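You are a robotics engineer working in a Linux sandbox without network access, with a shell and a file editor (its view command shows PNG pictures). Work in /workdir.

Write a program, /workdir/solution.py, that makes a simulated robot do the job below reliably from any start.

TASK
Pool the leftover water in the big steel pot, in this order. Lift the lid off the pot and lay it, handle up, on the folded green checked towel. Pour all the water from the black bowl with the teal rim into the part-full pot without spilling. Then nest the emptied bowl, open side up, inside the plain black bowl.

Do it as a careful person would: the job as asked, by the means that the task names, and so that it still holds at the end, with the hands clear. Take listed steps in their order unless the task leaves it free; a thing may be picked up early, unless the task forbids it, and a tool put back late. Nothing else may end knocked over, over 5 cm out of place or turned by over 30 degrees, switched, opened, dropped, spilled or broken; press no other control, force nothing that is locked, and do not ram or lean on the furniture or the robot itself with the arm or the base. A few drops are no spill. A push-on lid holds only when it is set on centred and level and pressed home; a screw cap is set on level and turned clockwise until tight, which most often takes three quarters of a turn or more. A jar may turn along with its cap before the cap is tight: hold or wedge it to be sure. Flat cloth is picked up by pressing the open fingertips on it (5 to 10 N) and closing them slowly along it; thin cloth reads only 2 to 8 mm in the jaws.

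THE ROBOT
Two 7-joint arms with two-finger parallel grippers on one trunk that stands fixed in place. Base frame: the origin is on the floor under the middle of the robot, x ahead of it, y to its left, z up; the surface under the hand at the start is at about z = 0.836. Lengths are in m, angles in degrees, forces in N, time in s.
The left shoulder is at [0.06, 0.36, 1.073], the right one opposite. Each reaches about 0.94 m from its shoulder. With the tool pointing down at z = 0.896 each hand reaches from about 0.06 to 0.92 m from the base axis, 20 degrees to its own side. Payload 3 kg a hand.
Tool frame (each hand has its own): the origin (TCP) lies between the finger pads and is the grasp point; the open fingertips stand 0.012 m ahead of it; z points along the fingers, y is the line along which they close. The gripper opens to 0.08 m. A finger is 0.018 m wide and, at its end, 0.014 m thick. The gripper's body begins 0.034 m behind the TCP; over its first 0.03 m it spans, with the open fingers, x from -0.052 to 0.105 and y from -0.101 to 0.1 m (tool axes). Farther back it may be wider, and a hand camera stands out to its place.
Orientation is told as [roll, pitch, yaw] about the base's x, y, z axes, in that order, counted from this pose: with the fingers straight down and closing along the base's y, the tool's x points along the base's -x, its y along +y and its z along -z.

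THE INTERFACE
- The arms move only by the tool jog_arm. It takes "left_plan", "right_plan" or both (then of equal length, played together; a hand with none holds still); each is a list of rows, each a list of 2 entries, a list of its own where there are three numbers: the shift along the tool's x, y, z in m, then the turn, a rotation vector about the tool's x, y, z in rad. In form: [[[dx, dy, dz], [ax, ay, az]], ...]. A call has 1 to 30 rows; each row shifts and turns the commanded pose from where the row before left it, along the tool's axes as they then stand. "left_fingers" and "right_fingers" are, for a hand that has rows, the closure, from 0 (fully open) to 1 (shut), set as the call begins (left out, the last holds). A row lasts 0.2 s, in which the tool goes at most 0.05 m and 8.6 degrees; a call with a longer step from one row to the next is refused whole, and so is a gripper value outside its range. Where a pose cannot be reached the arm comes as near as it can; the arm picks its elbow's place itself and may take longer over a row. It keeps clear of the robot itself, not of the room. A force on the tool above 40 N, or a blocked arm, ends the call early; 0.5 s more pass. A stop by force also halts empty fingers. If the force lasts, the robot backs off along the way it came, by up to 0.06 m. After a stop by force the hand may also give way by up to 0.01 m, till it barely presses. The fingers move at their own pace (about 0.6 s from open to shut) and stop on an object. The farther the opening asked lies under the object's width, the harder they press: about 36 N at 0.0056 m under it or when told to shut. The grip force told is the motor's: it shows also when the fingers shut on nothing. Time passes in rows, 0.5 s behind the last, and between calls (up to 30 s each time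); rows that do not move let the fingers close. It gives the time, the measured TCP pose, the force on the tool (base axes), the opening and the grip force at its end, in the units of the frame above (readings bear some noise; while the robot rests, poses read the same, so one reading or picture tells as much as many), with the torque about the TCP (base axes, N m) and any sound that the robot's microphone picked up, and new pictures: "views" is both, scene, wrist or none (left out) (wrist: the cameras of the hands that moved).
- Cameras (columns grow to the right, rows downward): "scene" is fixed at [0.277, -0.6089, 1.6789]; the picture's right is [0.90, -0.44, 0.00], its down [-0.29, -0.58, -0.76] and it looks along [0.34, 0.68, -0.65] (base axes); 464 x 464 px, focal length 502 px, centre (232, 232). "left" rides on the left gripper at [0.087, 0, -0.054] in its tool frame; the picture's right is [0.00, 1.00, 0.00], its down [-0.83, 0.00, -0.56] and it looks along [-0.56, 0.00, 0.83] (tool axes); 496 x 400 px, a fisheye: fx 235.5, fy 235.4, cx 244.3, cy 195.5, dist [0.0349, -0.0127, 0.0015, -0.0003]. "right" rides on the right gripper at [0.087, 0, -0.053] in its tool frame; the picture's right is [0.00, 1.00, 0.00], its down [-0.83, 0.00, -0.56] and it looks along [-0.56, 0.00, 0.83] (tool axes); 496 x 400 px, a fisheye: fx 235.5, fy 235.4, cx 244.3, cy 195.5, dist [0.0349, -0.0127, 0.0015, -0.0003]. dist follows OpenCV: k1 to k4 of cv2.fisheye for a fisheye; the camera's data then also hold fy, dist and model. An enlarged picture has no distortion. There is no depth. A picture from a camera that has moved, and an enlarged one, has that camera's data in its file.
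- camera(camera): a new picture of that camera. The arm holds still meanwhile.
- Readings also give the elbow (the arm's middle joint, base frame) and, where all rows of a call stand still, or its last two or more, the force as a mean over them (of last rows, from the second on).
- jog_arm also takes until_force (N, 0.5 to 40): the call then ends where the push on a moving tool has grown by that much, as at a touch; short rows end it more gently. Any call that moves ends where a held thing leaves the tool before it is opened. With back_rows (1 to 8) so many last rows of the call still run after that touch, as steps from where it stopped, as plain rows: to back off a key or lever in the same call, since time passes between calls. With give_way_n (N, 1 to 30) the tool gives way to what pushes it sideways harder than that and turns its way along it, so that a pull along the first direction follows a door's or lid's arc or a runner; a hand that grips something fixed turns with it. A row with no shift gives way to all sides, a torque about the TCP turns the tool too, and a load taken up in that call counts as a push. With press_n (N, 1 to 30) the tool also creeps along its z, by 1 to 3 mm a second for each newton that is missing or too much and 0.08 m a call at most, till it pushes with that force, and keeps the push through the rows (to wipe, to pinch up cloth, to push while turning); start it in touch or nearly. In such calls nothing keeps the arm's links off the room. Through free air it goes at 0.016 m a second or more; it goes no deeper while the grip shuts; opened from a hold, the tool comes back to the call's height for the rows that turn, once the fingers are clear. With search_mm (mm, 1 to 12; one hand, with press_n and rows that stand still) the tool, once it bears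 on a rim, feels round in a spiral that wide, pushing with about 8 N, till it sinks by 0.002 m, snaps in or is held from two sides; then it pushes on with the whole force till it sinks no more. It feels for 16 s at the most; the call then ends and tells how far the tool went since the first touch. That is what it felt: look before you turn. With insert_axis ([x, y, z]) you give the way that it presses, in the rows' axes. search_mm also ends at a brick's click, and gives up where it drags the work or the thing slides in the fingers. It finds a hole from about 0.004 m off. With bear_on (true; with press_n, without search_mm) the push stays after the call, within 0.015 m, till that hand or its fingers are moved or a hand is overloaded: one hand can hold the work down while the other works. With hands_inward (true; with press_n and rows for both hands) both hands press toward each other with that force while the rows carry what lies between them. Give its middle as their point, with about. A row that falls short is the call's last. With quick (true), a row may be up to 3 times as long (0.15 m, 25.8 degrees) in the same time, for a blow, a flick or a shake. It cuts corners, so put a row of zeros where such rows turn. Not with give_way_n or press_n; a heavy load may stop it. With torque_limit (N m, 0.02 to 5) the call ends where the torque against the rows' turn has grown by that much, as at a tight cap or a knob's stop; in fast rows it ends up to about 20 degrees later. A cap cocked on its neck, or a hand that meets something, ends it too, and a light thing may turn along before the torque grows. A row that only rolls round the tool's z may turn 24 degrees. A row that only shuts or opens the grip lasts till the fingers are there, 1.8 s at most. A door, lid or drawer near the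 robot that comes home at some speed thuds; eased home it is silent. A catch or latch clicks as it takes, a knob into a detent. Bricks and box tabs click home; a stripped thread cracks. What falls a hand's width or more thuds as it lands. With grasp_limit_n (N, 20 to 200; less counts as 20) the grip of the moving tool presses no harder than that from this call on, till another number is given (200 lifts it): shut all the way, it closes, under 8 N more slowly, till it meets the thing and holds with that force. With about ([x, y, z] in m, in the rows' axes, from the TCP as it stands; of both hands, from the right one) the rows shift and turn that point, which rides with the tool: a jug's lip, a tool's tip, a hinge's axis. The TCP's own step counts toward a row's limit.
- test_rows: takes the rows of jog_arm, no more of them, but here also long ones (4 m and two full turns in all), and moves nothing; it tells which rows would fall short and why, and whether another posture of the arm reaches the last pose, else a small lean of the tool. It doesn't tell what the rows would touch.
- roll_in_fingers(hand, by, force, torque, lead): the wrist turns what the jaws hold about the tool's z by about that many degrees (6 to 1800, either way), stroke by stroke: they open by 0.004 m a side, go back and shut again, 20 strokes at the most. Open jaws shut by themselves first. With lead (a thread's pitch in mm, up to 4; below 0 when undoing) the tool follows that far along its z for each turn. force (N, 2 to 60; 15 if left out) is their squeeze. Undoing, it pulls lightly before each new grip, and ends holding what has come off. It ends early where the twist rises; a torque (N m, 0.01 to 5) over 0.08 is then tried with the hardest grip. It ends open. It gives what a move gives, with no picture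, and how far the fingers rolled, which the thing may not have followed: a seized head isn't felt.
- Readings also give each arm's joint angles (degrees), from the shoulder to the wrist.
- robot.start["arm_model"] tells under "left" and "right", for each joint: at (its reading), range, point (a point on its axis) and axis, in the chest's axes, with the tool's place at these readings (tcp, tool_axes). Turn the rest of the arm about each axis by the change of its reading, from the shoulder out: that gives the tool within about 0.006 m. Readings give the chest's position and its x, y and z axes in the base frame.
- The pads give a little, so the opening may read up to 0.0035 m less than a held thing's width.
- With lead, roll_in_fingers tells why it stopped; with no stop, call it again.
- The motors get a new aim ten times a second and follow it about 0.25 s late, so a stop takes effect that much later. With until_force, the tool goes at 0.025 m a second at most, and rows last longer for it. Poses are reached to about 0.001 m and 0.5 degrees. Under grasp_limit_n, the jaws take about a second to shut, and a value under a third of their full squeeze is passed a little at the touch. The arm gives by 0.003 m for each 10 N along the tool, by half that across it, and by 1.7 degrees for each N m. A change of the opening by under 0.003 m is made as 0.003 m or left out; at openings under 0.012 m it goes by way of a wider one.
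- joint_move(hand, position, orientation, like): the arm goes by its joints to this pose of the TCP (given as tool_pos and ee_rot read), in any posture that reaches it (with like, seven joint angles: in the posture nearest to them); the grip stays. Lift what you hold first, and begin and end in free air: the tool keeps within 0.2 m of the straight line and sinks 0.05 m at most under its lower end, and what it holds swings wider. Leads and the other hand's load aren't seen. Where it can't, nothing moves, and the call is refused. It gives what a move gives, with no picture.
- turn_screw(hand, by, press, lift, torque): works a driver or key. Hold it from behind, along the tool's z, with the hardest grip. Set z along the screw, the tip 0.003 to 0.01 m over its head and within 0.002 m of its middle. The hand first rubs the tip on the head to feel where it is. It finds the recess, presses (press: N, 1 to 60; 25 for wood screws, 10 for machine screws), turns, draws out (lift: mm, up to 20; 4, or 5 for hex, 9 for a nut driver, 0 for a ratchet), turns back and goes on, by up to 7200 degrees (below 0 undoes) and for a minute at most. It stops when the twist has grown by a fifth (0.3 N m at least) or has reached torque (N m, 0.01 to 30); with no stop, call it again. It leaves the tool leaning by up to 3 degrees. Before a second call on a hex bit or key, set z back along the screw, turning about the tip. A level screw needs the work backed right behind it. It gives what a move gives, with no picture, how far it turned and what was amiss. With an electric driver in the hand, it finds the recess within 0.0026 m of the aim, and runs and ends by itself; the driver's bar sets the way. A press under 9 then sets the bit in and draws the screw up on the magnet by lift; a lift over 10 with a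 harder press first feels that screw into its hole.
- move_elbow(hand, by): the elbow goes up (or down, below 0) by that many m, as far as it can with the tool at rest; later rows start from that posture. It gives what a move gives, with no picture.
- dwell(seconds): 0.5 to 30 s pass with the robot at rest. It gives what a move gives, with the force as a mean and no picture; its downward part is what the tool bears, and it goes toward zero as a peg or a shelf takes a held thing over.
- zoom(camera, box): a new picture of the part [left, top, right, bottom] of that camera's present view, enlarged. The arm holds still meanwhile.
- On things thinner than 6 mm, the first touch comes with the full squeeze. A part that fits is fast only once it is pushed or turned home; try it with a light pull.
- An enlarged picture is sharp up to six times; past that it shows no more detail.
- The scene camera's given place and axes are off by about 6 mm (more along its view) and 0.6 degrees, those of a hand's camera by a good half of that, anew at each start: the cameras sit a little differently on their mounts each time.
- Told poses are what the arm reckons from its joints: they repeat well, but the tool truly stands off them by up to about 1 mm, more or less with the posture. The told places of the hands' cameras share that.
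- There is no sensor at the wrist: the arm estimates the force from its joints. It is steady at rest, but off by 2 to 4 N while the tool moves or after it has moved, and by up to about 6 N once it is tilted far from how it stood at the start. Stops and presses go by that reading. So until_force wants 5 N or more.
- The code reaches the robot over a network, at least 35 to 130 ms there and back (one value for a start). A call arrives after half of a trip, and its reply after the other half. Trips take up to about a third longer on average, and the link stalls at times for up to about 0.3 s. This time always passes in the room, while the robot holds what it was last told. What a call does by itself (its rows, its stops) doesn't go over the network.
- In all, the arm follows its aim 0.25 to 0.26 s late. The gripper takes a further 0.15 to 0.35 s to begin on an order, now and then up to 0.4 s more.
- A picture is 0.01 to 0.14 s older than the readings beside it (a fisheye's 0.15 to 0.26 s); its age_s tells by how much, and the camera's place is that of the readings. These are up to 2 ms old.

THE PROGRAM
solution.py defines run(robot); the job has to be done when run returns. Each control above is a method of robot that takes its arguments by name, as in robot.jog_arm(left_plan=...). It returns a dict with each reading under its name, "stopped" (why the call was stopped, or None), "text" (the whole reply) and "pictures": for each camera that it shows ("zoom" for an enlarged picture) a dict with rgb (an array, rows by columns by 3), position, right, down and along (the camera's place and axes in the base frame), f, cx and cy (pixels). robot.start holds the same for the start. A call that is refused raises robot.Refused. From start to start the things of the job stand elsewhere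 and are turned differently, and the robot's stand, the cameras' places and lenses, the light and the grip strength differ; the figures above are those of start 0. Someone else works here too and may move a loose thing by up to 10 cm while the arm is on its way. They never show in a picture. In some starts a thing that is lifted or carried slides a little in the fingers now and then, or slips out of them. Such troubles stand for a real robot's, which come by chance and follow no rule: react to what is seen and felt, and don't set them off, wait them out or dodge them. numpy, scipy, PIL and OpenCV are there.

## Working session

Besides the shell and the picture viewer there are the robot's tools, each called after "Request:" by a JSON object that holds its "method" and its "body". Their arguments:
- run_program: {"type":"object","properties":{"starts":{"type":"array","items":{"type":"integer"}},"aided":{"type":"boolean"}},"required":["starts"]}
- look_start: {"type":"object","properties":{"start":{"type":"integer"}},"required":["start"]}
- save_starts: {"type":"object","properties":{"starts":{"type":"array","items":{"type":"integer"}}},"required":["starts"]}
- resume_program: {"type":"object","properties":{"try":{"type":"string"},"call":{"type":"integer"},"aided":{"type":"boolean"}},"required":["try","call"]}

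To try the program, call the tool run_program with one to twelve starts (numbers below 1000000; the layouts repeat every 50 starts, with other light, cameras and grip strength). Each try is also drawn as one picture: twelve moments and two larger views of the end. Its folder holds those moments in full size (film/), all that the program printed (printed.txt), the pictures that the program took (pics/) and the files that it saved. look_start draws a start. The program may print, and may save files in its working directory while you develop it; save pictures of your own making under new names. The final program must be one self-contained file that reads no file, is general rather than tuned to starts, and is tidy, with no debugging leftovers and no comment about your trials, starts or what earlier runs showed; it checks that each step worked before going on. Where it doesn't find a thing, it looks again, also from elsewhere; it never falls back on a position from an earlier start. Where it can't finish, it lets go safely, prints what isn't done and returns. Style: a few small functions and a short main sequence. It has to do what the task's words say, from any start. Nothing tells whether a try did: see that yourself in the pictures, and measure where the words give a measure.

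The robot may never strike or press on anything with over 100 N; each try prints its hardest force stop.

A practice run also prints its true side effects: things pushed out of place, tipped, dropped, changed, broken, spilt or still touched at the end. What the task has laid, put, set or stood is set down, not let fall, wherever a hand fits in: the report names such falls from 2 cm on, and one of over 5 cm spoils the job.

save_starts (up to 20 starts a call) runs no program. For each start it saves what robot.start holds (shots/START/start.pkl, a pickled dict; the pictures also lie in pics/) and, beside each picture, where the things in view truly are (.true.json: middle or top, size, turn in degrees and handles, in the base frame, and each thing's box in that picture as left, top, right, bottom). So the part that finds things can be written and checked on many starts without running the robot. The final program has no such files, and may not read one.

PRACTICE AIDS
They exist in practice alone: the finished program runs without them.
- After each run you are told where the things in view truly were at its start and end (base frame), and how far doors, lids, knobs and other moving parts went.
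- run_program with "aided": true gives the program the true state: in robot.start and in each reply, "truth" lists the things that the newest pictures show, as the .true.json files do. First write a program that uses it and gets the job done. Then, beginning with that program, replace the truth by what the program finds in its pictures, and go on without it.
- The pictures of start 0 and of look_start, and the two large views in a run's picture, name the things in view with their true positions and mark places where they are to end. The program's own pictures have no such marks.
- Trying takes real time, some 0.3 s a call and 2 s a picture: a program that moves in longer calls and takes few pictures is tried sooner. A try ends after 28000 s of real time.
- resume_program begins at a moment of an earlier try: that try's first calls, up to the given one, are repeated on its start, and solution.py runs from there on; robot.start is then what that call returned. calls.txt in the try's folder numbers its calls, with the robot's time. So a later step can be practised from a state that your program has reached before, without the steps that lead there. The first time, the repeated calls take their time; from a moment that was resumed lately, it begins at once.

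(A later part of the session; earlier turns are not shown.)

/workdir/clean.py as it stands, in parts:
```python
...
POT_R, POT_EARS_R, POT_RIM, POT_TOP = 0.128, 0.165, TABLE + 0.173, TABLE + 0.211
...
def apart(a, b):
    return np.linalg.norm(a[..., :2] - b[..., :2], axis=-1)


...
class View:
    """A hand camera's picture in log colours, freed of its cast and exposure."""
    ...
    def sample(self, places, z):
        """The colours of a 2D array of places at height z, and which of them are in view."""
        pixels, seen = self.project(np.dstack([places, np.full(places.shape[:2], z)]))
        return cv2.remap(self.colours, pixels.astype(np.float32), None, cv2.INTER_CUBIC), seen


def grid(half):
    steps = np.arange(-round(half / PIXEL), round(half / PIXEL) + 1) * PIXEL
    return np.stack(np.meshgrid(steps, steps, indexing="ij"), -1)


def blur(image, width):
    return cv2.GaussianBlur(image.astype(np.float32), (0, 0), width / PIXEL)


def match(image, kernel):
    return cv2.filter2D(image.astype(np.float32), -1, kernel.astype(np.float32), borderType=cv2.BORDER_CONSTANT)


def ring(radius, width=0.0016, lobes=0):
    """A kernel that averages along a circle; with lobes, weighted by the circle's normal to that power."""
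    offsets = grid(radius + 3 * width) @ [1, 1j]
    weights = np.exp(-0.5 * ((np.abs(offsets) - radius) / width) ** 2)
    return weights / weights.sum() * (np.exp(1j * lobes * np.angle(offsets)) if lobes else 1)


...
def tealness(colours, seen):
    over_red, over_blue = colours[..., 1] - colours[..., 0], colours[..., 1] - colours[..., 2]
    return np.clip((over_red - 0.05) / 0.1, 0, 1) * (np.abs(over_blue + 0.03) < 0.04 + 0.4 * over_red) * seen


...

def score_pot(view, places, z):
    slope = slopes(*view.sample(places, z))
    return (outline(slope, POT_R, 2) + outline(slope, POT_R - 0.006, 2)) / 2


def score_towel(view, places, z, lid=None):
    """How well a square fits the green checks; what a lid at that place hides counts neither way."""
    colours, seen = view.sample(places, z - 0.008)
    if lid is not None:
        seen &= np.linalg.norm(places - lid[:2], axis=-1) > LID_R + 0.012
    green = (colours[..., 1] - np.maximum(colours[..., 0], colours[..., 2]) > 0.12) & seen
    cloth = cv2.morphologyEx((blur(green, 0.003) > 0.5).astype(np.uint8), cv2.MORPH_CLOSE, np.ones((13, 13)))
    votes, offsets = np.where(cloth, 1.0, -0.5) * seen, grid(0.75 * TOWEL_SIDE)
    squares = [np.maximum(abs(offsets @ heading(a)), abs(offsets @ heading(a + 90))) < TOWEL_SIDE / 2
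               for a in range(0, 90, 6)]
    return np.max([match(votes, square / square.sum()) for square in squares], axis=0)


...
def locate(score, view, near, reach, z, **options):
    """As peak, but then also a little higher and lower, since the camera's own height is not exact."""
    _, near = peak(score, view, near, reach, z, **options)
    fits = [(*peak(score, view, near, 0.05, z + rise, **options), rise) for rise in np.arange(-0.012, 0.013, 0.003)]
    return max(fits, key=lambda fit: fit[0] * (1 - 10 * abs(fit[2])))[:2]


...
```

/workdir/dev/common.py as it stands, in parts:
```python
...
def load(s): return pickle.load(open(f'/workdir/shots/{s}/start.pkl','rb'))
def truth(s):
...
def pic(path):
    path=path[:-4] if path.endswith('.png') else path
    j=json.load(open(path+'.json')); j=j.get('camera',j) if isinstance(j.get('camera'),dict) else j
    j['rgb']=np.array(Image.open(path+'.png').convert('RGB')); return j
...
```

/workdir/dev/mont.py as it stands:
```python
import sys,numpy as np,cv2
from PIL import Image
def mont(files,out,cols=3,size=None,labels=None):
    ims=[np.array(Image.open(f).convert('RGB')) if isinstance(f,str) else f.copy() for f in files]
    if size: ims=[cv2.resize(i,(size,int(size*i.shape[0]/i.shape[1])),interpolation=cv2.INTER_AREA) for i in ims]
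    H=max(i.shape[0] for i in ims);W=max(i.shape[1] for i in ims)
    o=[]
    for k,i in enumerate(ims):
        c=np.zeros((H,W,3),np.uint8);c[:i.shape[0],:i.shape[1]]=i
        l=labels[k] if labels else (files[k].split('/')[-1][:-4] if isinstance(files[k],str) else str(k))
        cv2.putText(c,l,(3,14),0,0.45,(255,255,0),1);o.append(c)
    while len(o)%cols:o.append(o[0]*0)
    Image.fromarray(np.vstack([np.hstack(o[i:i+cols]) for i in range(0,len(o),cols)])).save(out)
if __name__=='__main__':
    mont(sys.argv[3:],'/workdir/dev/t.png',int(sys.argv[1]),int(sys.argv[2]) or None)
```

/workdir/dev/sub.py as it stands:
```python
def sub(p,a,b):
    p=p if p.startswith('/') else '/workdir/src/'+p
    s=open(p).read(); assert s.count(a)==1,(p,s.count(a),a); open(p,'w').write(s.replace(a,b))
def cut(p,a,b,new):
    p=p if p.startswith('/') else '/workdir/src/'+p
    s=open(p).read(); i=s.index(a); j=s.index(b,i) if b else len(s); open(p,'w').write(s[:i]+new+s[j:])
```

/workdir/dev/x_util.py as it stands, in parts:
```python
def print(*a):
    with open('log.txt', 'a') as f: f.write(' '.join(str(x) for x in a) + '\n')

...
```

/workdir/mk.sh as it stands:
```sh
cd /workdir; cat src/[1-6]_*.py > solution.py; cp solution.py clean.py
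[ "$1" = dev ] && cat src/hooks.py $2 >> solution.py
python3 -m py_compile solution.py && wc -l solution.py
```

```bash
cd /workdir; cut -c1-200 runs/024_start11/log.txt | tail -n +6; echo; grep -A14 "DONE lay" runs/024_start5/log.txt | cut -c1-200; for s in 1 24 25 36; do echo $s; grep -A30 "^release.* r " runs/024_start$s/log.txt | grep "rim\|see" | tail -11 | cut -c1-190; done
```

```text
survey 7 wall -45 0.244 67s
plan_lid ['left'] [  0. -30.] [ 0.59  -0.272  1.009  8.523  0.     0.   ] [  0.874   0.014   0.853 -30.      0.      0.   ] 0.9s
  poor travel 0.11 [ 0.411  0.03   1.176  0.511  0.025 46.922] [ 0.495 -0.111  1.13   4.25   0.013 25.025] [ 0.59  -0.272  1.077  8.523  0.     0.   ]
  see 11 pot True [0.45] [ 0.594 -0.271] err [-3. -2.] handle 7/-175.0
  see 13 pot True [0.31] [ 0.594 -0.271] err [-3. -2.] handle -2/-175.0
close_on 16 l p[ 0.594 -0.271  1.035] F[-1.5, 1.3, 1.0] w0.0067 q[50, 47, 7, 60, -34, 58, 66]
  poor travel -0.13 [ 0.59  -0.239  1.077 -4.116  0.041  0.   ] [  0.565  -0.007   1.077 -16.195   0.022   0.   ] [  0.874   0.014   1.077 -30.      0.      0.   ]
   ! 19 jog_arm  ['left hand out of reach, approached as far as the arm can: row 15 (row 15: the arm is stretched; short by 0.003 m and 0.0 degrees)']
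lower 21 l p[0.87  0.014 0.878] F[-0.3, -0.8, -1.3] w0.0067 q[18, 68, 8, 50, -5, 32, -7]
release 23 l p[0.844 0.029 0.93 ] F[0.6, -1.1, -1.4] w0.0398 q[16, 53, 9, 69, -5, 28, -6]
  see 25 lid True [0.54] [0.873 0.012] err [ 0. -0.] handle -32/150.0
DONE lay_lid 25 clock 67.4 47s lid [0.873, 0.012, 0.87] t0 towel [0.878, 0.016, 0.844] t0 teal [0.499, -0.015, 0.869] t0 black [0.725, 0.244, 0.869] t0
plan_carry 0.17 [1, -1] [ 0.498 -0.021  0.901  0.     0.     0.   ] [ 0.666 -0.23   1.137 90.    -0.    -0.   ] 3.6s
  see 29 teal bowl True [0.79] [ 0.5   -0.011] err [1. 4.] 
  see 31 teal bowl True [0.71] [ 0.5   -0.012] err [1. 3.] 
close_on 34 l p[ 0.57  -0.011  0.876] F[-1.0, -1.9, 1.2] w0.0056 q[13, 43, 24, 87, -3, 74, -54]
close_on 39 r p[ 0.424 -0.011  0.885] F[-3.0, -0.1, -1.1] w0.0084 q[-9, 15, 54, 141, -89, 34, 30]
   ! 44 jog_arm stopped in row 13 (right hand): the arm was blocked; the commanded pose is now the measured one []
FAILED in release stopped in row 13 (right hand): the arm was blocked; the commanded pose is now the measured one
FAILED in pour_water stopped in row 13 (right hand): the arm was blocked; the commanded pose is now the measured one
lower 48 l p[ 0.571 -0.011  0.877] F[0.1, 0.2, -1.4] w0.0054 q[13, 43, 24, 87, -2, 74, -54]
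  see 61 black bowl True [0.58 0.41 0.27 0.79] [0.728 0.246] err [3. 2.] 
  see 61 teal bowl True [0.91 0.81 0.87 0.8 ] [ 0.492 -0.014] err [-7. -5.] 
  see 61 lid True [0.84 0.31 0.2  0.87] [0.868 0.013] err [-5.  1.] handle -29/150.0
  see 61 pot True [0.16 0.49 0.18 0.22] [ 0.585 -0.276] err [-12.  -7.] handle -29/-127.0
  see 61 towel False [0. 0. 0. 0.] [ 0.386 -0.49 ] err [-492. -506.] 
survey 61 wall -45 0.244 23s
plan_carry 0.31 [1, -1] [ 0.492 -0.014  0.901  0.     0.     0.   ] [ 0.657 -0.234  1.137 90.    -0.    -0.   ] 2.2s
  see 65 teal bowl True [0.79] [ 0.501 -0.005] err [2. 4.] 
  see 67 teal bowl True [0.7] [ 0.501 -0.006] err [2. 3.] 
close_on 70 l p[ 0.572 -0.006  0.876] F[-0.2, -0.8, 1.9] w0.0048 q[5, 45, 34, 88, -10, 74, -50]
close_on 75 r p[ 0.425 -0.006  0.886] F[-1.4, 0.4, -0.7] w0.0069 q[-62, -27, 109, 147, -35, 2, -2]
release 80 r p[ 0.658 -0.354  1.187] F[-0.2, -0.5, -0.7] w0.0298 q[41, 16, -60, 92, 47, 93, -202]

DONE lay_lid 24 clock 66.0 51s lid [0.597, 0.169, 0.87] t0 towel [0.595, 0.162, 0.844] t0 teal [0.281, -0.097, 0.869] t0 black [0.297, 0.228, 0.869] t0
plan_carry 0.55 [-1, 1] [   0.281    0.022    0.901 -165.       0.       0.   ] [   0.493   -0.266    1.137 -210.       0.      -0.   ] 5.1s
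  see 28 teal bowl True [0.82] [ 0.279 -0.098] err [-2. -1.] 
  see 30 teal bowl True [0.65] [ 0.273 -0.097] err [-8. -0.] 
close_on 33 l p[ 0.206 -0.116  0.877] F[-0.5, -3.6, 1.8] w0.004 q[25, 22, 55, 133, -57, 53, 46]
close_on 39 r p[0.353 0.043 0.885] F[0.1, 3.3, 0.2] w0.008 q[56, 23, -9, 115, 22, 73, -69]
release 44 r p[ 0.597 -0.326  1.187] F[-1.0, 2.4, -0.1] w0.03 q[23, 21, -34, 76, 24, 119, -66]
  see 46 pot False [0.19] [ 0.568 -0.228] err [  6. -10.] handle 46/-82.0
FAILED in pour_water the pot is not to be seen where it was
lower 50 l p[0.213 0.004 0.876] F[-2.7, -1.2, -0.8] w0.0038 q[11, -6, 62, 157, -40, 32, 33]
  see 62 pot True [0.21 0.5  0.21 0.21] [ 0.552 -0.235] err [ -45. -404.] handle 58/-135.0
  see 62 black bowl True [0.59 0.25 0.5  0.72] [0.3   0.227] err [ 3. -1.] 
  see 62 lid True [0.86 0.32 0.63 0.89] [0.599 0.165] err [ 2. -4.] handle 44/-135.0
  see 62 teal bowl True [0.38 0.32 0.86 0.73] [0.284 0.024] err [ 1. -4.] 
  see 62 towel False [0. 0. 0. 0.] [ 0.72  -0.146] err [ 125. -308.] 
1
  see 45 pot True [0.3] [ 0.569 -0.173] err [ 7. -5.] handle -1/-82.0
  rim [ 0.623 -0.107  1.141 75.    -3.943  2.575] 0.53 off [-3. -1.  3.  0. -4.  2.] teal [0.628, -0.109, 1.103] t4 black [0.314, 0.329, 0.869] t0
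  rim [  0.568  -0.17    1.177  74.994 -43.089 -76.394] 0.86 off [-2.  2.  2.  0.  1.  1.] teal [0.599, -0.146, 1.174] t89 black [0.314, 0.329, 0.869] t0
  see 54 black bowl True [0.72] [0.313 0.33 ] err [-1.  1.] 
  rim [ 0.307  0.336  1.136 -0.014 -0.373 -0.485] 0.82 off [-1. -1. -1.  0. -1. -1.] teal [0.303, 0.333, 1.097] t1 black [0.314, 0.329, 0.869] t0
  rim [ 0.311  0.33   0.927  0.085  0.37  -8.447] 0.84 off [-1. -1.  0.  0.  0.  0.] teal [0.313, 0.327, 0.888] t10 black [0.307, 0.328, 0.869] t0
  rim [ 0.307  0.327  0.921  0.085  2.354 -4.024] 0.89 off [-9. -3. -1.  0.  2.  4.] teal [0.307, 0.325, 0.881] t5 black [0.304, 0.325, 0.869] t1
  rim [ 0.313  0.329  0.923  0.023  0.556 -4.685] 0.89 off [-1. -2. -7.  0.  0. -5.] teal [0.313, 0.326, 0.883] t6 black [0.308, 0.326, 0.869] t0
  rim [ 0.313  0.329  0.916 -0.002  0.017  0.951] 0.90 off [-1. -2.  0.  0. -1.  0.] teal [0.31, 0.326, 0.877] t0 black [0.31, 0.326, 0.869] t0
  rim [0.311 0.329 0.917 0.    0.121 0.626] 1.00 off [-2. -2.  7.  0.  0.  0.] teal [0.309, 0.326, 0.877] t0 black [0.31, 0.326, 0.869] t0
  rim [0.311 0.33  0.917 0.    0.66  0.575] 1.00 off [-3. -1.  7.  0.  0.  0.] teal [0.309, 0.326, 0.877] t0 black [0.31, 0.326, 0.869] t0
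24
  see 47 pot True [0.35] [ 0.568 -0.177] err [ 6. -9.] handle 14/-82.0
  rim [ 0.619 -0.113  1.129 75.    -3.222  1.664] 0.64 off [-4. -9. -8.  0. -4.  1.] teal [0.626, -0.106, 1.104] t3 black [0.291, 0.24, 0.869] t0
  rim [  0.562  -0.178   1.178  74.999 -45.52  -74.61 ] 0.75 off [-6. -1.  3.  0. -1.  3.] teal [0.584, -0.16, 1.182] t88 black [0.291, 0.24, 0.869] t0
  see 56 black bowl True [0.65] [0.29  0.247] err [-1.  7.] 
  rim [  0.285   0.241   1.136 -14.958   5.616  -0.178] 0.77 off [-2.  0. -2.  0.  5. -1.] teal [0.289, 0.238, 1.108] t6 black [0.291, 0.24, 0.869] t0
  rim [  0.287   0.249   0.92  -15.02    0.166  -8.868] 0.78 off [-1.  0. -1.  0.  0.  0.] teal [0.294, 0.242, 0.894] t10 black [0.291, 0.24, 0.869] t0
  rim [  0.284   0.248   0.91  -15.034   1.316  -7.191] 0.90 off [-8.  0. -5.  0.  1.  1.] teal [0.29, 0.244, 0.883] t8 black [0.284, 0.243, 0.869] t0
  rim [  0.29    0.249   0.926 -15.044  -0.338  -1.993] 0.90 off [ 0.  1. -3.  0. -1. -2.] teal [0.293, 0.244, 0.899] t3 black [0.284, 0.244, 0.869] t0
  rim [  0.29    0.248   0.906 -15.044  -0.319  -2.156] 0.91 off [ 0.  1. -3.  0. -1. -3.] teal [0.293, 0.243, 0.879] t3 black [0.291, 0.244, 0.869] t0
  rim [  0.289   0.248   0.907 -15.     -0.249  -2.226] 1.00 off [-1.  1. -3.  0. -1. -3.] teal [0.293, 0.243, 0.879] t3 black [0.291, 0.244, 0.869] t0
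  rim [  0.289   0.249   0.908 -15.      0.314  -2.576] 1.00 off [-1.  1. -2.  0.  0. -3.] teal [0.293, 0.243, 0.879] t3 black [0.291, 0.244, 0.869] t0
25
  see 46 pot True [0.5] [ 0.565 -0.33 ] err [  3. -12.] handle 45/-82.0
  rim [  0.627  -0.264   1.133 105.      0.339   0.373] 0.62 off [ 3. -1. -5.  0.  0.  0.] teal [0.628, -0.262, 1.102] t1 black [0.293, 0.154, 0.869] t0
  rim [  0.564  -0.33    1.176 135.029 -90.231   1.4  ] 0.81 off [-2. -1.  0.  0. -1.  1.] teal [0.585, -0.308, 1.177] t90 black [0.293, 0.154, 0.869] t0
  see 55 black bowl True [0.77] [0.296 0.155] err [3. 1.] 
  rim [  0.296   0.15    1.139 -90.044  -0.845   3.661] 0.62 off [ 1. -3.  2.  0. -1.  3.] teal [0.294, 0.152, 1.108] t2 black [0.293, 0.154, 0.869] t0
  rim [  0.295   0.156   0.925 -89.815   0.721  -7.855] 0.61 off [-1. -1.  0.  0.  0.  0.] teal [0.294, 0.153, 0.894] t10 black [0.293, 0.154, 0.869] t0
  rim [  0.296   0.159   0.915 -89.814   1.828  -8.515] 0.78 off [ 0.  6. -3.  0.  1. -1.] teal [0.295, 0.156, 0.883] t10 black [0.294, 0.163, 0.869] t0
  rim [  0.296   0.156   0.928 -90.1    -0.005  -0.684] 0.77 off [ 0.  1. -1.  0.  0. -1.] teal [0.294, 0.157, 0.896] t2 black [0.294, 0.163, 0.869] t0
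  rim [  0.297   0.154   0.914 -90.399  -0.044  -0.773] 0.81 off [-1. -1. -1.  0. -1. -1.] teal [0.295, 0.155, 0.882] t2 black [0.295, 0.159, 0.869] t1
  rim [  0.297   0.157   0.91  -90.      0.193  -1.602] 0.99 off [ 0.  2.  1.  0.  0. -2.] teal [0.295, 0.157, 0.879] t3 black [0.295, 0.159, 0.869] t0
  rim [  0.296   0.157   0.91  -90.     -0.157  -2.544] 1.00 off [ 0.  2.  1.  0. -1. -3.] teal [0.295, 0.157, 0.879] t3 black [0.295, 0.159, 0.869] t0
36
  see 46 pot True [0.55] [ 0.568 -0.073] err [ 6. -5.] handle -3/-82.0
  rim [ 0.608 -0.003  1.129 60.    -0.129  2.432] 0.58 off [ 2. -7. -9.  0. -1.  2.] teal [0.609, 0.0, 1.103] t1 black [0.358, 0.384, 0.869] t0
  rim [  0.568  -0.074   1.181  60.091  -0.869 -89.314] 0.75 off [-1. -2.  5.  0. -1.  0.] teal [0.58, -0.052, 1.18] t90 black [0.358, 0.384, 0.869] t0
  see 55 black bowl True [0.76] [0.359 0.38 ] err [ 1. -4.] 
  rim [ 0.355  0.388  1.137 45.013  0.364  1.113] 0.69 off [-2. -2.  0.  0.  0.  1.] teal [0.356, 0.389, 1.111] t1 black [0.358, 0.384, 0.869] t0
  rim [ 0.357  0.379  0.92  44.957  0.024 -8.888] 0.73 off [0. 0. 0. 0. 0. 0.] teal [0.361, 0.383, 0.895] t10 black [0.358, 0.384, 0.869] t0
  rim [ 0.356  0.38   0.912 44.925 -2.219 -9.623] 0.90 off [-4. -2. -3.  0. -3. -1.] teal [0.359, 0.381, 0.884] t10 black [0.353, 0.378, 0.869] t0
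  rim [ 0.358  0.38   0.929 44.969  0.031 -0.508] 0.83 off [-1. -1. -1.  0.  0. -1.] teal [0.358, 0.379, 0.901] t0 black [0.353, 0.378, 0.869] t0
  rim [ 0.359  0.381  0.911 44.972 -0.026 -0.121] 0.82 off [-1.  0.  1.  0.  0. -1.] teal [0.359, 0.38, 0.883] t0 black [0.356, 0.379, 0.87] t3
  rim [ 0.354  0.378  0.905 45.    -1.227 -1.319] 0.96 off [-5. -3. -5.  0. -2. -2.] teal [0.356, 0.379, 0.878] t2 black [0.354, 0.378, 0.869] t0
  rim [ 0.354  0.378  0.905 45.    -1.266 -1.416] 1.00 off [-5. -3. -5.  0. -2. -2.] teal [0.356, 0.379, 0.878] t2 black [0.354, 0.378, 0.869] t0
```

```bash
cd /workdir; ls runs/024_start11/film; A=(); for s in 5 1 24 25 36 33; do A+=($(ls runs/024_start$s/pics/*_right.png | awk -F/ '$NF>"050" && $NF<"070"' | head -1)); done; echo ${A[@]}; python3 dev/mont.py 3 0 ${A[@]}
```

```text
00_0s.png
01_30s.png
02_51s.png
03_65s.png
04_77s.png
05_92s.png
06_118s.png
07_137s.png
08_156s.png
09_184s.png
10_218s.png
11_233s.png
runs/024_start5/pics/062_right.png runs/024_start1/pics/061_right.png runs/024_start24/pics/063_right.png runs/024_start25/pics/062_right.png runs/024_start36/pics/062_right.png runs/024_start33/pics/063_right.png
```

View /workdir/dev/t.png

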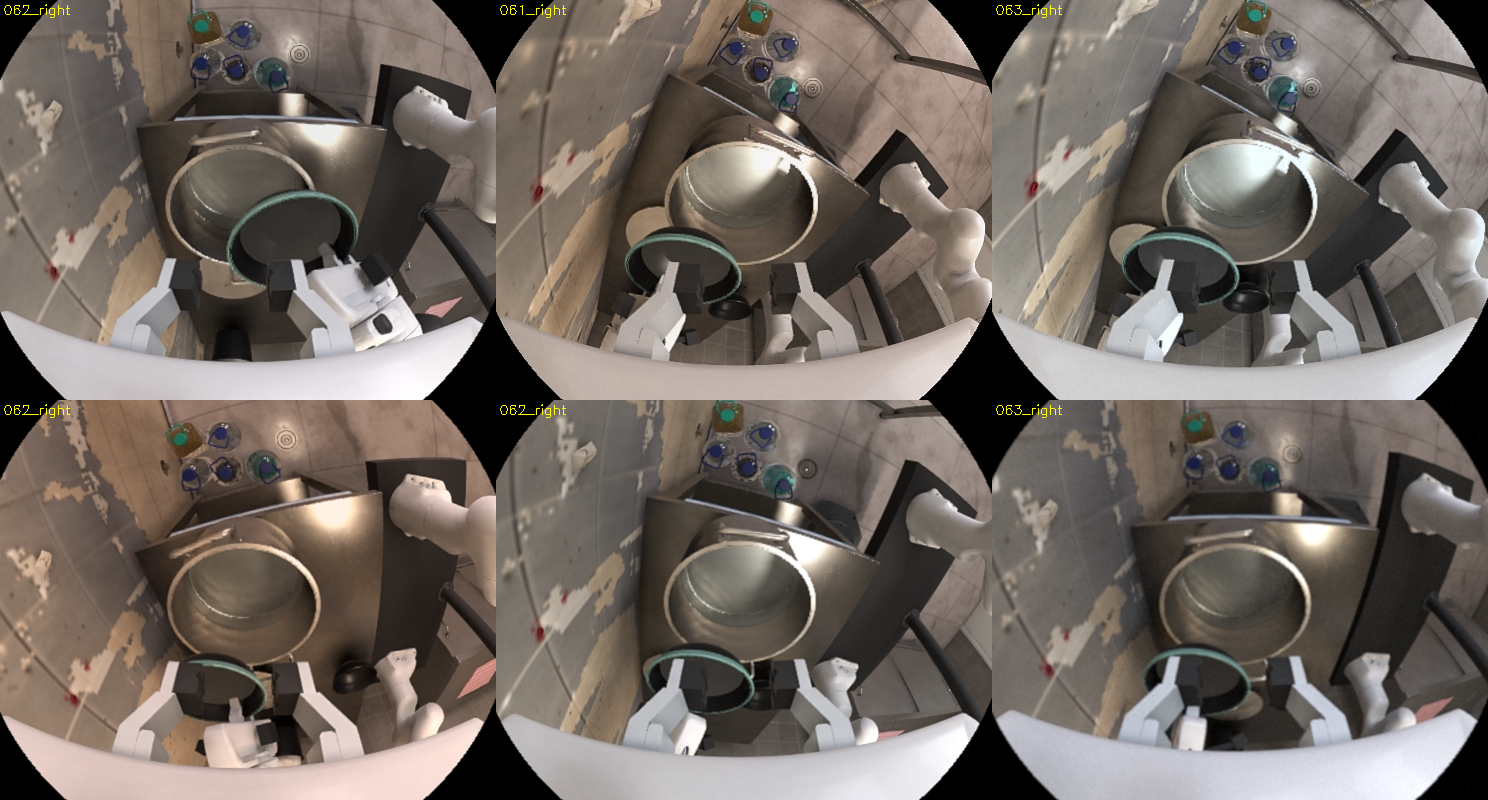

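View /workdir/runs/024_start11/film.png

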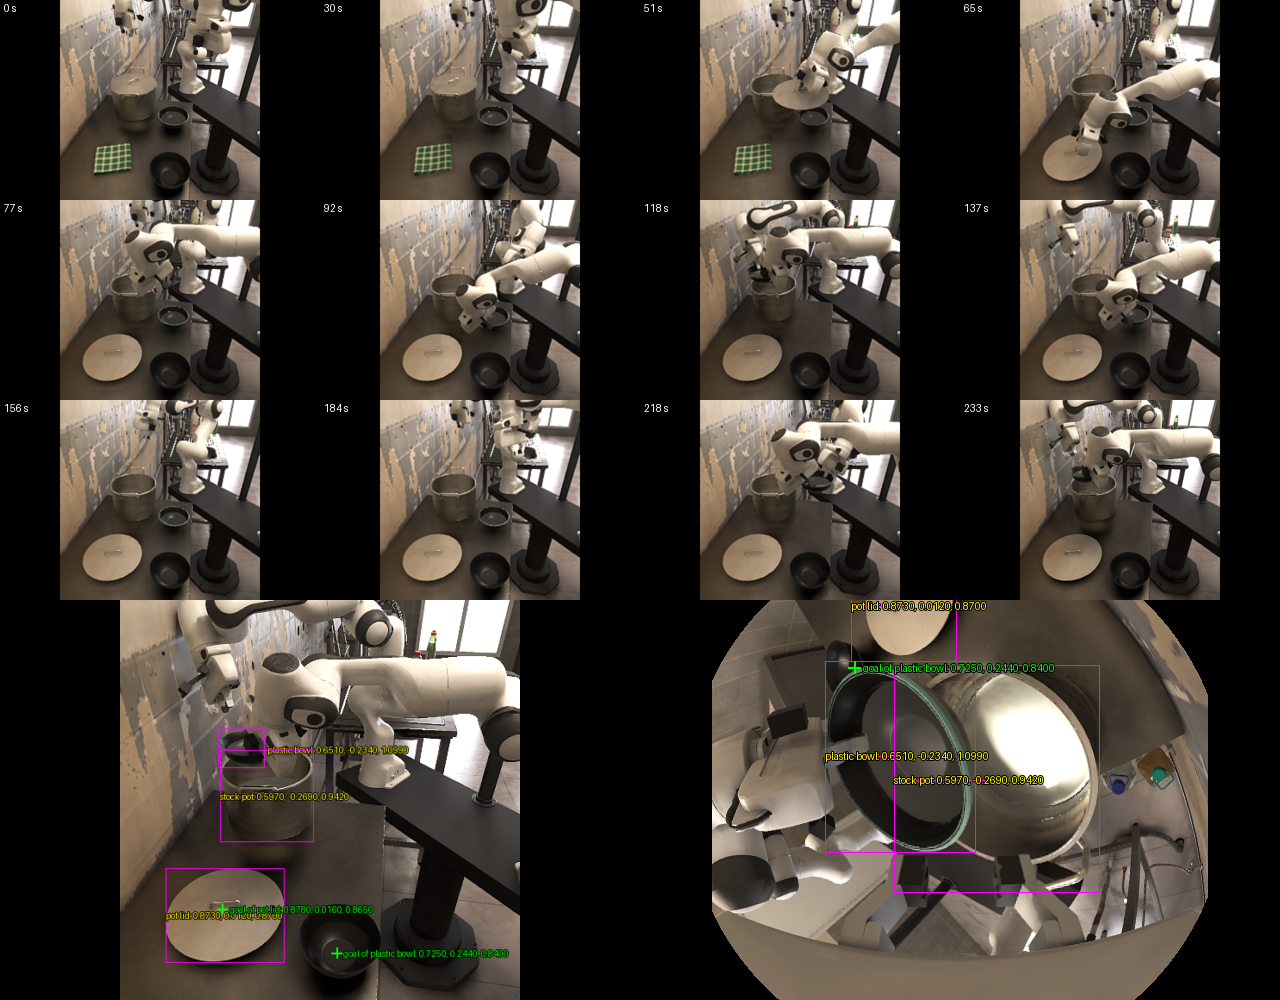

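```bash
cd /workdir/dev; python3 - <<'E'
from sub import *
cut('2_eyes.py','def score_pot','def score_towel','''def score_pot(view, places, z):
    """Scores the thin, bright rim of the open pot."""
    colours, seen = view.sample(places, z)
    ridges = cv2.morphologyEx(blur(colours.mean(-1), 0.001), cv2.MORPH_TOPHAT, np.ones((7, 7)))
    ridges = np.clip(ridges / 0.25 - 0.2, 0, 1) * seen * (1 - tealness(colours, seen))
    beside = (match(ridges, ring(POT_R - 0.016)) + match(ridges, ring(POT_R + 0.012))) / 2
    return match(ridges, ring(POT_R - 0.002)) - beside


''')
E
cd ..; bash mk.sh; cat > dev/t_pot.py <<'E'
import sys,glob,time,os; sys.path.insert(0,'/workdir/dev')
from common import *
exec(open('/workdir/clean.py').read())
np.set_printoptions(precision=3,suppress=True,linewidth=200)
for d in sorted(glob.glob('runs/02[34]_start*')+glob.glob('runs/01[89]_start*')):
    s=int(d.split('start')[1]); c=truth(s)['pot'][:2]; out=[]
    for f in sorted(glob.glob(d+'/pics/*_[lr]*.png')):
        j=json.load(open(f[:-4]+'.json')); n=int(os.path.basename(f)[:3])
        if (n<45 and '/02' in d) or apart(np.array(j['position']),c)>0.32 or j['position'][2]<1.1: continue
        v=View(pic(f)); sc,xy=locate(score_pot,v,c,0.13,POT_RIM)
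        off=grid(0.28); S=score_pot(v,c+off,POT_RIM); S[(np.linalg.norm(off,axis=-1)<0.035)|(np.abs(off).max(-1)>0.13)]=-1
        out.append('%s %.2f/%.2f e%.0f'%(os.path.basename(f)[:5],sc,S.max(),1000*apart(xy,c)))
    print(d[5:],' | '.join(out[:7]))
E
python3 dev/t_pot.py
```

```text
869 solution.py
018_start2 010_l 0.10/0.09 e54
019_start1 
023_start0 061_r 0.43/0.10 e4 | 063_l 0.31/0.07 e7 | 070_l 0.26/0.09 e6
023_start5 
024_start1 061_r 0.39/0.10 e5 | 063_l 0.09/0.09 e6 | 069_l 0.16/0.06 e9
024_start11 
024_start2 060_r 0.32/0.11 e20 | 062_l 0.19/0.09 e7 | 068_l 0.17/0.05 e10
024_start24 063_r 0.43/0.09 e7 | 065_l 0.17/0.10 e3 | 071_l 0.21/0.04 e12
024_start25 062_r 0.67/0.13 e9 | 064_l 0.24/0.14 e7 | 070_l 0.10/0.07 e75
024_start33 063_r 0.72/0.12 e6 | 065_l 0.26/0.09 e5 | 070_l 0.20/0.12 e14
024_start36 062_r 0.68/0.10 e7 | 064_l 0.32/0.09 e5 | 070_l 0.17/0.13 e16
024_start5 062_r 0.56/0.10 e12 | 107_r 0.46/0.09 e12 | 149_r 0.45/0.09 e11 | 191_r 0.47/0.10 e12
```

```bash
cd /workdir && ls src dev runs | head -100 && cat src/1_head.py src/2_eyes.py
```

```text
dev:
common.py
l0.png
lg.sh
lib0.py
mknest.sh
mkpour.sh
mont.py
old
p1_head.py
p1b_eyes.py
p2_arm.py
p3_plan.py
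r0.png
s0.png
s1.png
s2.png
sheet.py
sub.py
t.png
t_eyes.py
t_find.py
t_find2.py
t_lay.py
t_ov.py
t_plan.py
t_plan2.py
t_plan3.py
t_plan4.py
t_plan5.py
t_pot.py
t_rim.py
t_teal.py
t_tub.py
t_wall.py
x_aided.py
x_deep.py
x_nest.py
x_pour.py
x_run.py
x_run_full.py
x_t.py
x_two.py
x_two2.py
x_two3.py
x_util.py

runs:
003_start0
004_start0
005_start0
006_start1
006_start10
006_start11
006_start2
006_start25
006_start3
006_start4
006_start5
006_start6
006_start7
006_start8
006_start9
007_start1
008_start1
009_start2
010_start2
011_start2
012_start2
013_start1
014_start1
015_start1
016_start1
017_start2
018_start2
019_start1
020_start1
021_start1
022_start0
022_start5
023_start0
023_start5
024_start1
024_start11
024_start2
024_start24
024_start25
024_start33
024_start36
024_start5

src:
1_head.py
2_eyes.py
3_arm.py
4_find.py
5_plan.py
6_steps.py
hooks.py
"""Lay the pot's lid on the towel, pour the teal-rimmed bowl into the pot, nest it in the black bowl.

Lengths are in metres and angles in degrees, in the robot's base frame. A "key" is a pose written as
[x, y, z, yaw, tilt_x, tilt_y]. A "grip" is the tool's pose in the frame of what the keys move, and a
"hold" is {arm: grip} for the arms that move it.
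"""
import itertools

import cv2
import numpy as np
from scipy.optimize import least_squares
from scipy.spatial import cKDTree
from scipy.spatial.transform import Rotation, Slerp

TABLE = 0.836
BOWL_R, BOWL_H = 0.083, 0.065
LID_R, LID_SKIN, LID_BAR = 0.131, 0.008, 0.030     # radius; heights of its edge and handle bar over its foot
POT_R, POT_EARS_R, POT_RIM, POT_TOP = 0.128, 0.165, TABLE + 0.173, TABLE + 0.211
TOWEL_SIDE, TOWEL_TOP = 0.16, TABLE + 0.017
RIM = TABLE + BOWL_H
HIGH, BOWL_HIGH = POT_TOP + 0.03, POT_TOP + 0.025 + BOWL_H     # where a foot, and a bowl's rim, clear the pot
NEST_TILT = (0, -9)
YAWS = np.arange(-180, 180, 15)


class Failed(Exception):
    """A step cannot be finished as it was begun."""


# ---------------------------------------------------------------- poses

def heading(angle):
    return np.array([np.cos(np.radians(angle)), np.sin(np.radians(angle))])


def bearing(vector):
    return np.degrees(np.arctan2(vector[..., 1], vector[..., 0]))


def wrap(angle):
    return (angle + 180) % 360 - 180


def apart(a, b):
    return np.linalg.norm(a[..., :2] - b[..., :2], axis=-1)


def key(xy, z, yaw, tilt=(0, 0)):
    return np.array([*xy[:2], z, yaw, *tilt], float)


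def raised(pose, by):
    return pose + [0, 0, by, 0, 0, 0]


def between(start, end, count):
    """Evenly spaced keys, turning the short way round."""
    return np.linspace(start, key(end, end[2], start[3] + wrap(end[3] - start[3]), end[4:]), count)


def matrix(keys):
    """4x4 poses of keys: tilted about a level axis, then turned about the vertical."""
    flat = np.reshape(keys, (-1, 6))
    tilt = Rotation.from_rotvec(np.pad(flat[:, 4:], ((0, 0), (0, 1))), degrees=True)
    poses = np.tile(np.eye(4), (len(flat), 1, 1))
    poses[:, :3, :3] = (Rotation.from_euler("z", flat[:, 3:4], degrees=True) * tilt).as_matrix()
    poses[:, :3, 3] = flat[:, :3]
    return poses.reshape(np.shape(keys)[:-1] + (4, 4))


def as_key(pose):
    up = pose[2, :3]
    axis = np.array([up[1], -up[0], 0])
    tilt = axis / (np.linalg.norm(axis) + 1e-12) * np.degrees(np.arccos(np.clip(up[2], -1, 1)))
    level = pose[:3, :3] @ Rotation.from_rotvec(-tilt, degrees=True).as_matrix()
    return np.array([*pose[:3, 3], bearing(level[:, 0]), *tilt[:2]])


def rigid(shift, turn=(0, 0, 0)):
    pose = np.eye(4)
    pose[:3, :3], pose[:3, 3] = Rotation.from_rotvec(turn).as_matrix(), shift
    return pose


def difference(a, b):
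    """The shift and the rotation vector (radians) that lead from pose a to pose b, in a's axes."""
    step = np.linalg.inv(a) @ b
    return step[..., :3, 3], Rotation.from_matrix(step[..., :3, :3]).as_rotvec()


FREE = np.diag([-1.0, 1.0, -1.0, 1.0])                       # an empty hand, fingers straight down
LOOKOUT = matrix(key((0.02, 0), 0.42, 0, (0, 20))) @ FREE    # the hand's camera high over a place
WATCH = matrix(key((-0.17, 0), 0.27, 0)) @ FREE              # the hand's camera over and beside a place

# Places on the wall of a bowl (origin amid its rim), leaning as the wall does there.
DEEP = matrix(key((0.0705, 0), -0.025, 0, (0, 25)))
SHALLOW = matrix(key((0.0775, 0), -0.011, 0, (0, 21)))
ACROSS = matrix(key((-0.0755, 0), -0.015, 180, (0, 35)))


def astride(wall, flip):
    """The grip on that place of a bowl's wall; flip, 90 or -90, tells which finger is inside."""
    return wall @ matrix(key((0, 0), 0, flip)) @ FREE


def lid_grip(tilt):
    """The grip on the lid (origin under its foot, x along the handle), leaning by `tilt`."""
    return matrix(key((0, 0), LID_BAR - 0.004, 0, tilt)) @ FREE


def backed(hold, by=0.06):
    """The same hold with the tools drawn back along their fingers."""
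    return {arm: grip @ rigid([0, 0, -by]) for arm, grip in hold.items()}



# ---------------------------------------------------------------- seeing

PIXEL = 0.002     # scale of the top views


class View:
    """A hand camera's picture in log colours, freed of its cast and exposure."""

    def __init__(self, picture):
        self.camera = picture
        self.axes = np.array([picture["right"], picture["down"], picture["along"]])
        colours = np.log(picture["rgb"].astype(np.float32) + 8)
        middle = colours[:len(colours) * 3 // 5, 60:-60].reshape(-1, 3)
        self.colours = colours - np.median(middle - middle[:, 1:2], 0) - np.median(middle[:, 1])

    def project(self, points):
        """The pixels (column, row) where points show, and which of them are in clear view."""
        camera, (rows, columns, _) = self.camera, self.colours.shape
        x, y, depth = np.moveaxis((points - camera["position"]) @ self.axes.T, -1, 0)
        off = np.hypot(x, y) + 1e-9
        angle = np.arctan2(off, depth)
        spread = angle * np.polyval([*camera["dist"][::-1], 1], angle ** 2) / off
        u, v = camera["cx"] + camera["f"] * spread * x, camera["cy"] + camera["fy"] * spread * y
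        clear = (angle < 1.02) & (y < 0.55 * depth)     # the lens is dark beyond; the hand fills the bottom
        return np.stack([u, v], -1), clear & (u > 1) & (u < columns - 2) & (v > 1) & (v < rows - 2)

    def sample(self, places, z):
        """The colours of a 2D array of places at height z, and which of them are in view."""
        pixels, seen = self.project(np.dstack([places, np.full(places.shape[:2], z)]))
        return cv2.remap(self.colours, pixels.astype(np.float32), None, cv2.INTER_CUBIC), seen


def grid(half):
    steps = np.arange(-round(half / PIXEL), round(half / PIXEL) + 1) * PIXEL
    return np.stack(np.meshgrid(steps, steps, indexing="ij"), -1)


def blur(image, width):
    return cv2.GaussianBlur(image.astype(np.float32), (0, 0), width / PIXEL)


def match(image, kernel):
    return cv2.filter2D(image.astype(np.float32), -1, kernel.astype(np.float32), borderType=cv2.BORDER_CONSTANT)


def ring(radius, width=0.0016, lobes=0):
    """A kernel that averages along a circle; with lobes, weighted by the circle's normal to that power."""
    offsets = grid(radius + 3 * width) @ [1, 1j]
    weights = np.exp(-0.5 * ((np.abs(offsets) - radius) / width) ** 2)
    return weights / weights.sum() * (np.exp(1j * lobes * np.angle(offsets)) if lobes else 1)


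def slopes(colours, seen):
    """Brightness gradients as complex numbers, scaled so that any clear edge has a length near 1."""
    along_x, along_y = np.gradient(blur(colours.mean(-1), 0.0016))
    slope = (along_x + 1j * along_y) * (blur(seen, 0.003) > 0.98)
    return slope / np.hypot(np.abs(slope), 0.02 + 0.5 * blur(np.abs(slope), 0.005))


def outline(slope, radius, lobes):
    """How much of a circle round each place runs along edges: of either kind (2 lobes), or dark inside (1)."""
    kernel = ring(radius, lobes=lobes)
    return match((slope ** lobes).real, kernel.real) + match((slope ** lobes).imag, kernel.imag)


def tealness(colours, seen):
    over_red, over_blue = colours[..., 1] - colours[..., 0], colours[..., 1] - colours[..., 2]
    return np.clip((over_red - 0.05) / 0.1, 0, 1) * (np.abs(over_blue + 0.03) < 0.04 + 0.4 * over_red) * seen


def score_teal(view, places, z):
    teal = tealness(*view.sample(places, z - 0.004))
    beside = np.maximum(match(teal, ring(BOWL_R - 0.02)), match(teal, ring(BOWL_R + 0.015)))
    return match(blur(teal, 0.002), ring(BOWL_R - 0.0025)) - beside


def score_black(view, places, z):
    colours, seen = view.sample(places, z - 0.001)
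    slope = slopes(colours, seen)
    pale = match((colours.mean(-1) > 0.2) & seen, ring(0.05, 0.012))
    teal = match(tealness(colours, seen), ring(BOWL_R - 0.003))
    return np.minimum(outline(slope, BOWL_R, 1), outline(slope, BOWL_R, 2)) - teal - 0.5 * pale


def score_lid(view, places, z):
    colours, seen = view.sample(places, z + LID_SKIN)
    slope = slopes(colours, seen)
    dark = match((colours.mean(-1) < -0.2) & seen, ring(0.09, 0.012))
    return (outline(slope, LID_R, 2) - outline(slope, LID_R, 1)) / 2 - 0.5 * dark


def score_pot(view, places, z):
    """Scores the thin, bright rim of the open pot."""
    colours, seen = view.sample(places, z)
    ridges = cv2.morphologyEx(blur(colours.mean(-1), 0.001), cv2.MORPH_TOPHAT, np.ones((7, 7)))
    ridges = np.clip(ridges / 0.25 - 0.2, 0, 1) * seen * (1 - tealness(colours, seen))
    beside = (match(ridges, ring(POT_R - 0.016)) + match(ridges, ring(POT_R + 0.012))) / 2
    return match(ridges, ring(POT_R - 0.002)) - beside


def score_towel(view, places, z, lid=None):
    """How well a square fits the green checks; what a lid at that place hides counts neither way."""
    colours, seen = view.sample(places, z - 0.008)
    if lid is not None:
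        seen &= np.linalg.norm(places - lid[:2], axis=-1) > LID_R + 0.012
    green = (colours[..., 1] - np.maximum(colours[..., 0], colours[..., 2]) > 0.12) & seen
    cloth = cv2.morphologyEx((blur(green, 0.003) > 0.5).astype(np.uint8), cv2.MORPH_CLOSE, np.ones((13, 13)))
    votes, offsets = np.where(cloth, 1.0, -0.5) * seen, grid(0.75 * TOWEL_SIDE)
    squares = [np.maximum(abs(offsets @ heading(a)), abs(offsets @ heading(a + 90))) < TOWEL_SIDE / 2
               for a in range(0, 90, 6)]
    return np.max([match(votes, square / square.sum()) for square in squares], axis=0)


def peak(score, view, near, reach, z, **options):
    """The best score within reach of a place, and where it is to a fraction of a pixel."""
    offsets = grid(reach + 0.15)
    scores = np.where(np.abs(offsets).max(-1) <= reach, score(view, near[:2] + offsets, z, **options), -1)
    top = np.unravel_index(np.argmax(scores), scores.shape)
    close = np.linalg.norm(offsets - offsets[top], axis=-1) < 2.5 * PIXEL
    weights = np.maximum(scores[close] - 0.85 * scores[top], 1e-9)
    return scores[top], near[:2] + weights @ offsets[close] / weights.sum()


def locate(score, view, near, reach, z, **options):
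    """As peak, but then also a little higher and lower, since the camera's own height is not exact."""
    _, near = peak(score, view, near, reach, z, **options)
    fits = [(*peak(score, view, near, 0.05, z + rise, **options), rise) for rise in np.arange(-0.012, 0.013, 0.003)]
    return max(fits, key=lambda fit: fit[0] * (1 - 10 * abs(fit[2])))[:2]


def rim_pose(view, guess):
    """The key of the teal rim near a guess, fitted to the picture, and the share of it that shows as teal."""
    colours = cv2.GaussianBlur(view.colours, (0, 0), 1)
    teal = tealness(colours - [0, 0.03, 0.03], colours.mean(-1) > -0.7) > 0.5
    depth = cv2.distanceTransform(teal.astype(np.uint8), cv2.DIST_L2, 5)
    spine = np.argwhere(teal & (depth >= cv2.dilate(depth, np.ones((3, 3))) - 0.5))[:, ::-1]
    circle = np.c_[(BOWL_R - 0.0015) * heading(np.arange(0, 360, 0.5)).T, np.full(720, -0.003), np.ones(720)]

    def pose(fit):
        return guess + np.insert(fit, 3, 0) * [1, 1, 1, 0, 600, 600]

    def pixels(fit):
        return view.project((circle @ matrix(pose(fit)).T)[:, :3])[0]

    fit = np.zeros(5)
    for scale in (15, 5, 2):
        near = spine[cKDTree(pixels(fit)).query(spine)[0] < 4 * scale]
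        if len(near) < 50:
            return guess, 0
        fit = least_squares(lambda fit: cKDTree(pixels(fit)).query(near)[0], fit,
                            loss="cauchy", f_scale=scale, x_scale=0.01, max_nfev=30).x
    return pose(fit), np.mean(cKDTree(np.argwhere(teal)[:, ::-1]).query(pixels(fit))[0] < 3)


def handle_yaw(view, lid, z):
    """The bearing of the bar in the middle of the lid, whose edges all run one way."""
    offsets = grid(0.04)
    along_x, along_y = np.gradient(blur(view.sample(lid[:2] + offsets, z + LID_BAR)[0].mean(-1), 0.0016))
    middle = np.linalg.norm(offsets, axis=-1) < 0.022
    return np.degrees(np.angle(-np.sum((along_x + 1j * along_y)[middle] ** 2))) / 2


def wall_line(view, pot, angles):
    """The line behind the pot where the dark table ends at the lighter wall: support, bearing and offset."""
    offsets, along, lines = np.arange(POT_R, 0.5, PIXEL), np.arange(-0.9, 0.9, 0.012), []
    for angle in angles:
        places = pot + offsets[:, None, None] * heading(angle) + along[:, None] * heading(angle + 90)
        colours, seen = view.sample(places, TABLE)
        light = colours.mean(-1)
        fine, broad = (np.roll(light, -n, 0) - np.roll(light, n, 0) for n in (1, 6))
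        support = (np.clip(np.minimum(2 * fine, broad), -0.1, 0.4) * seen * np.roll(seen, -6, 0))[6:-6].sum(1)
        lines.append((support.max(), angle, pot @ heading(angle) + offsets[6 + np.argmax(support)]))
    return max(lines)
```

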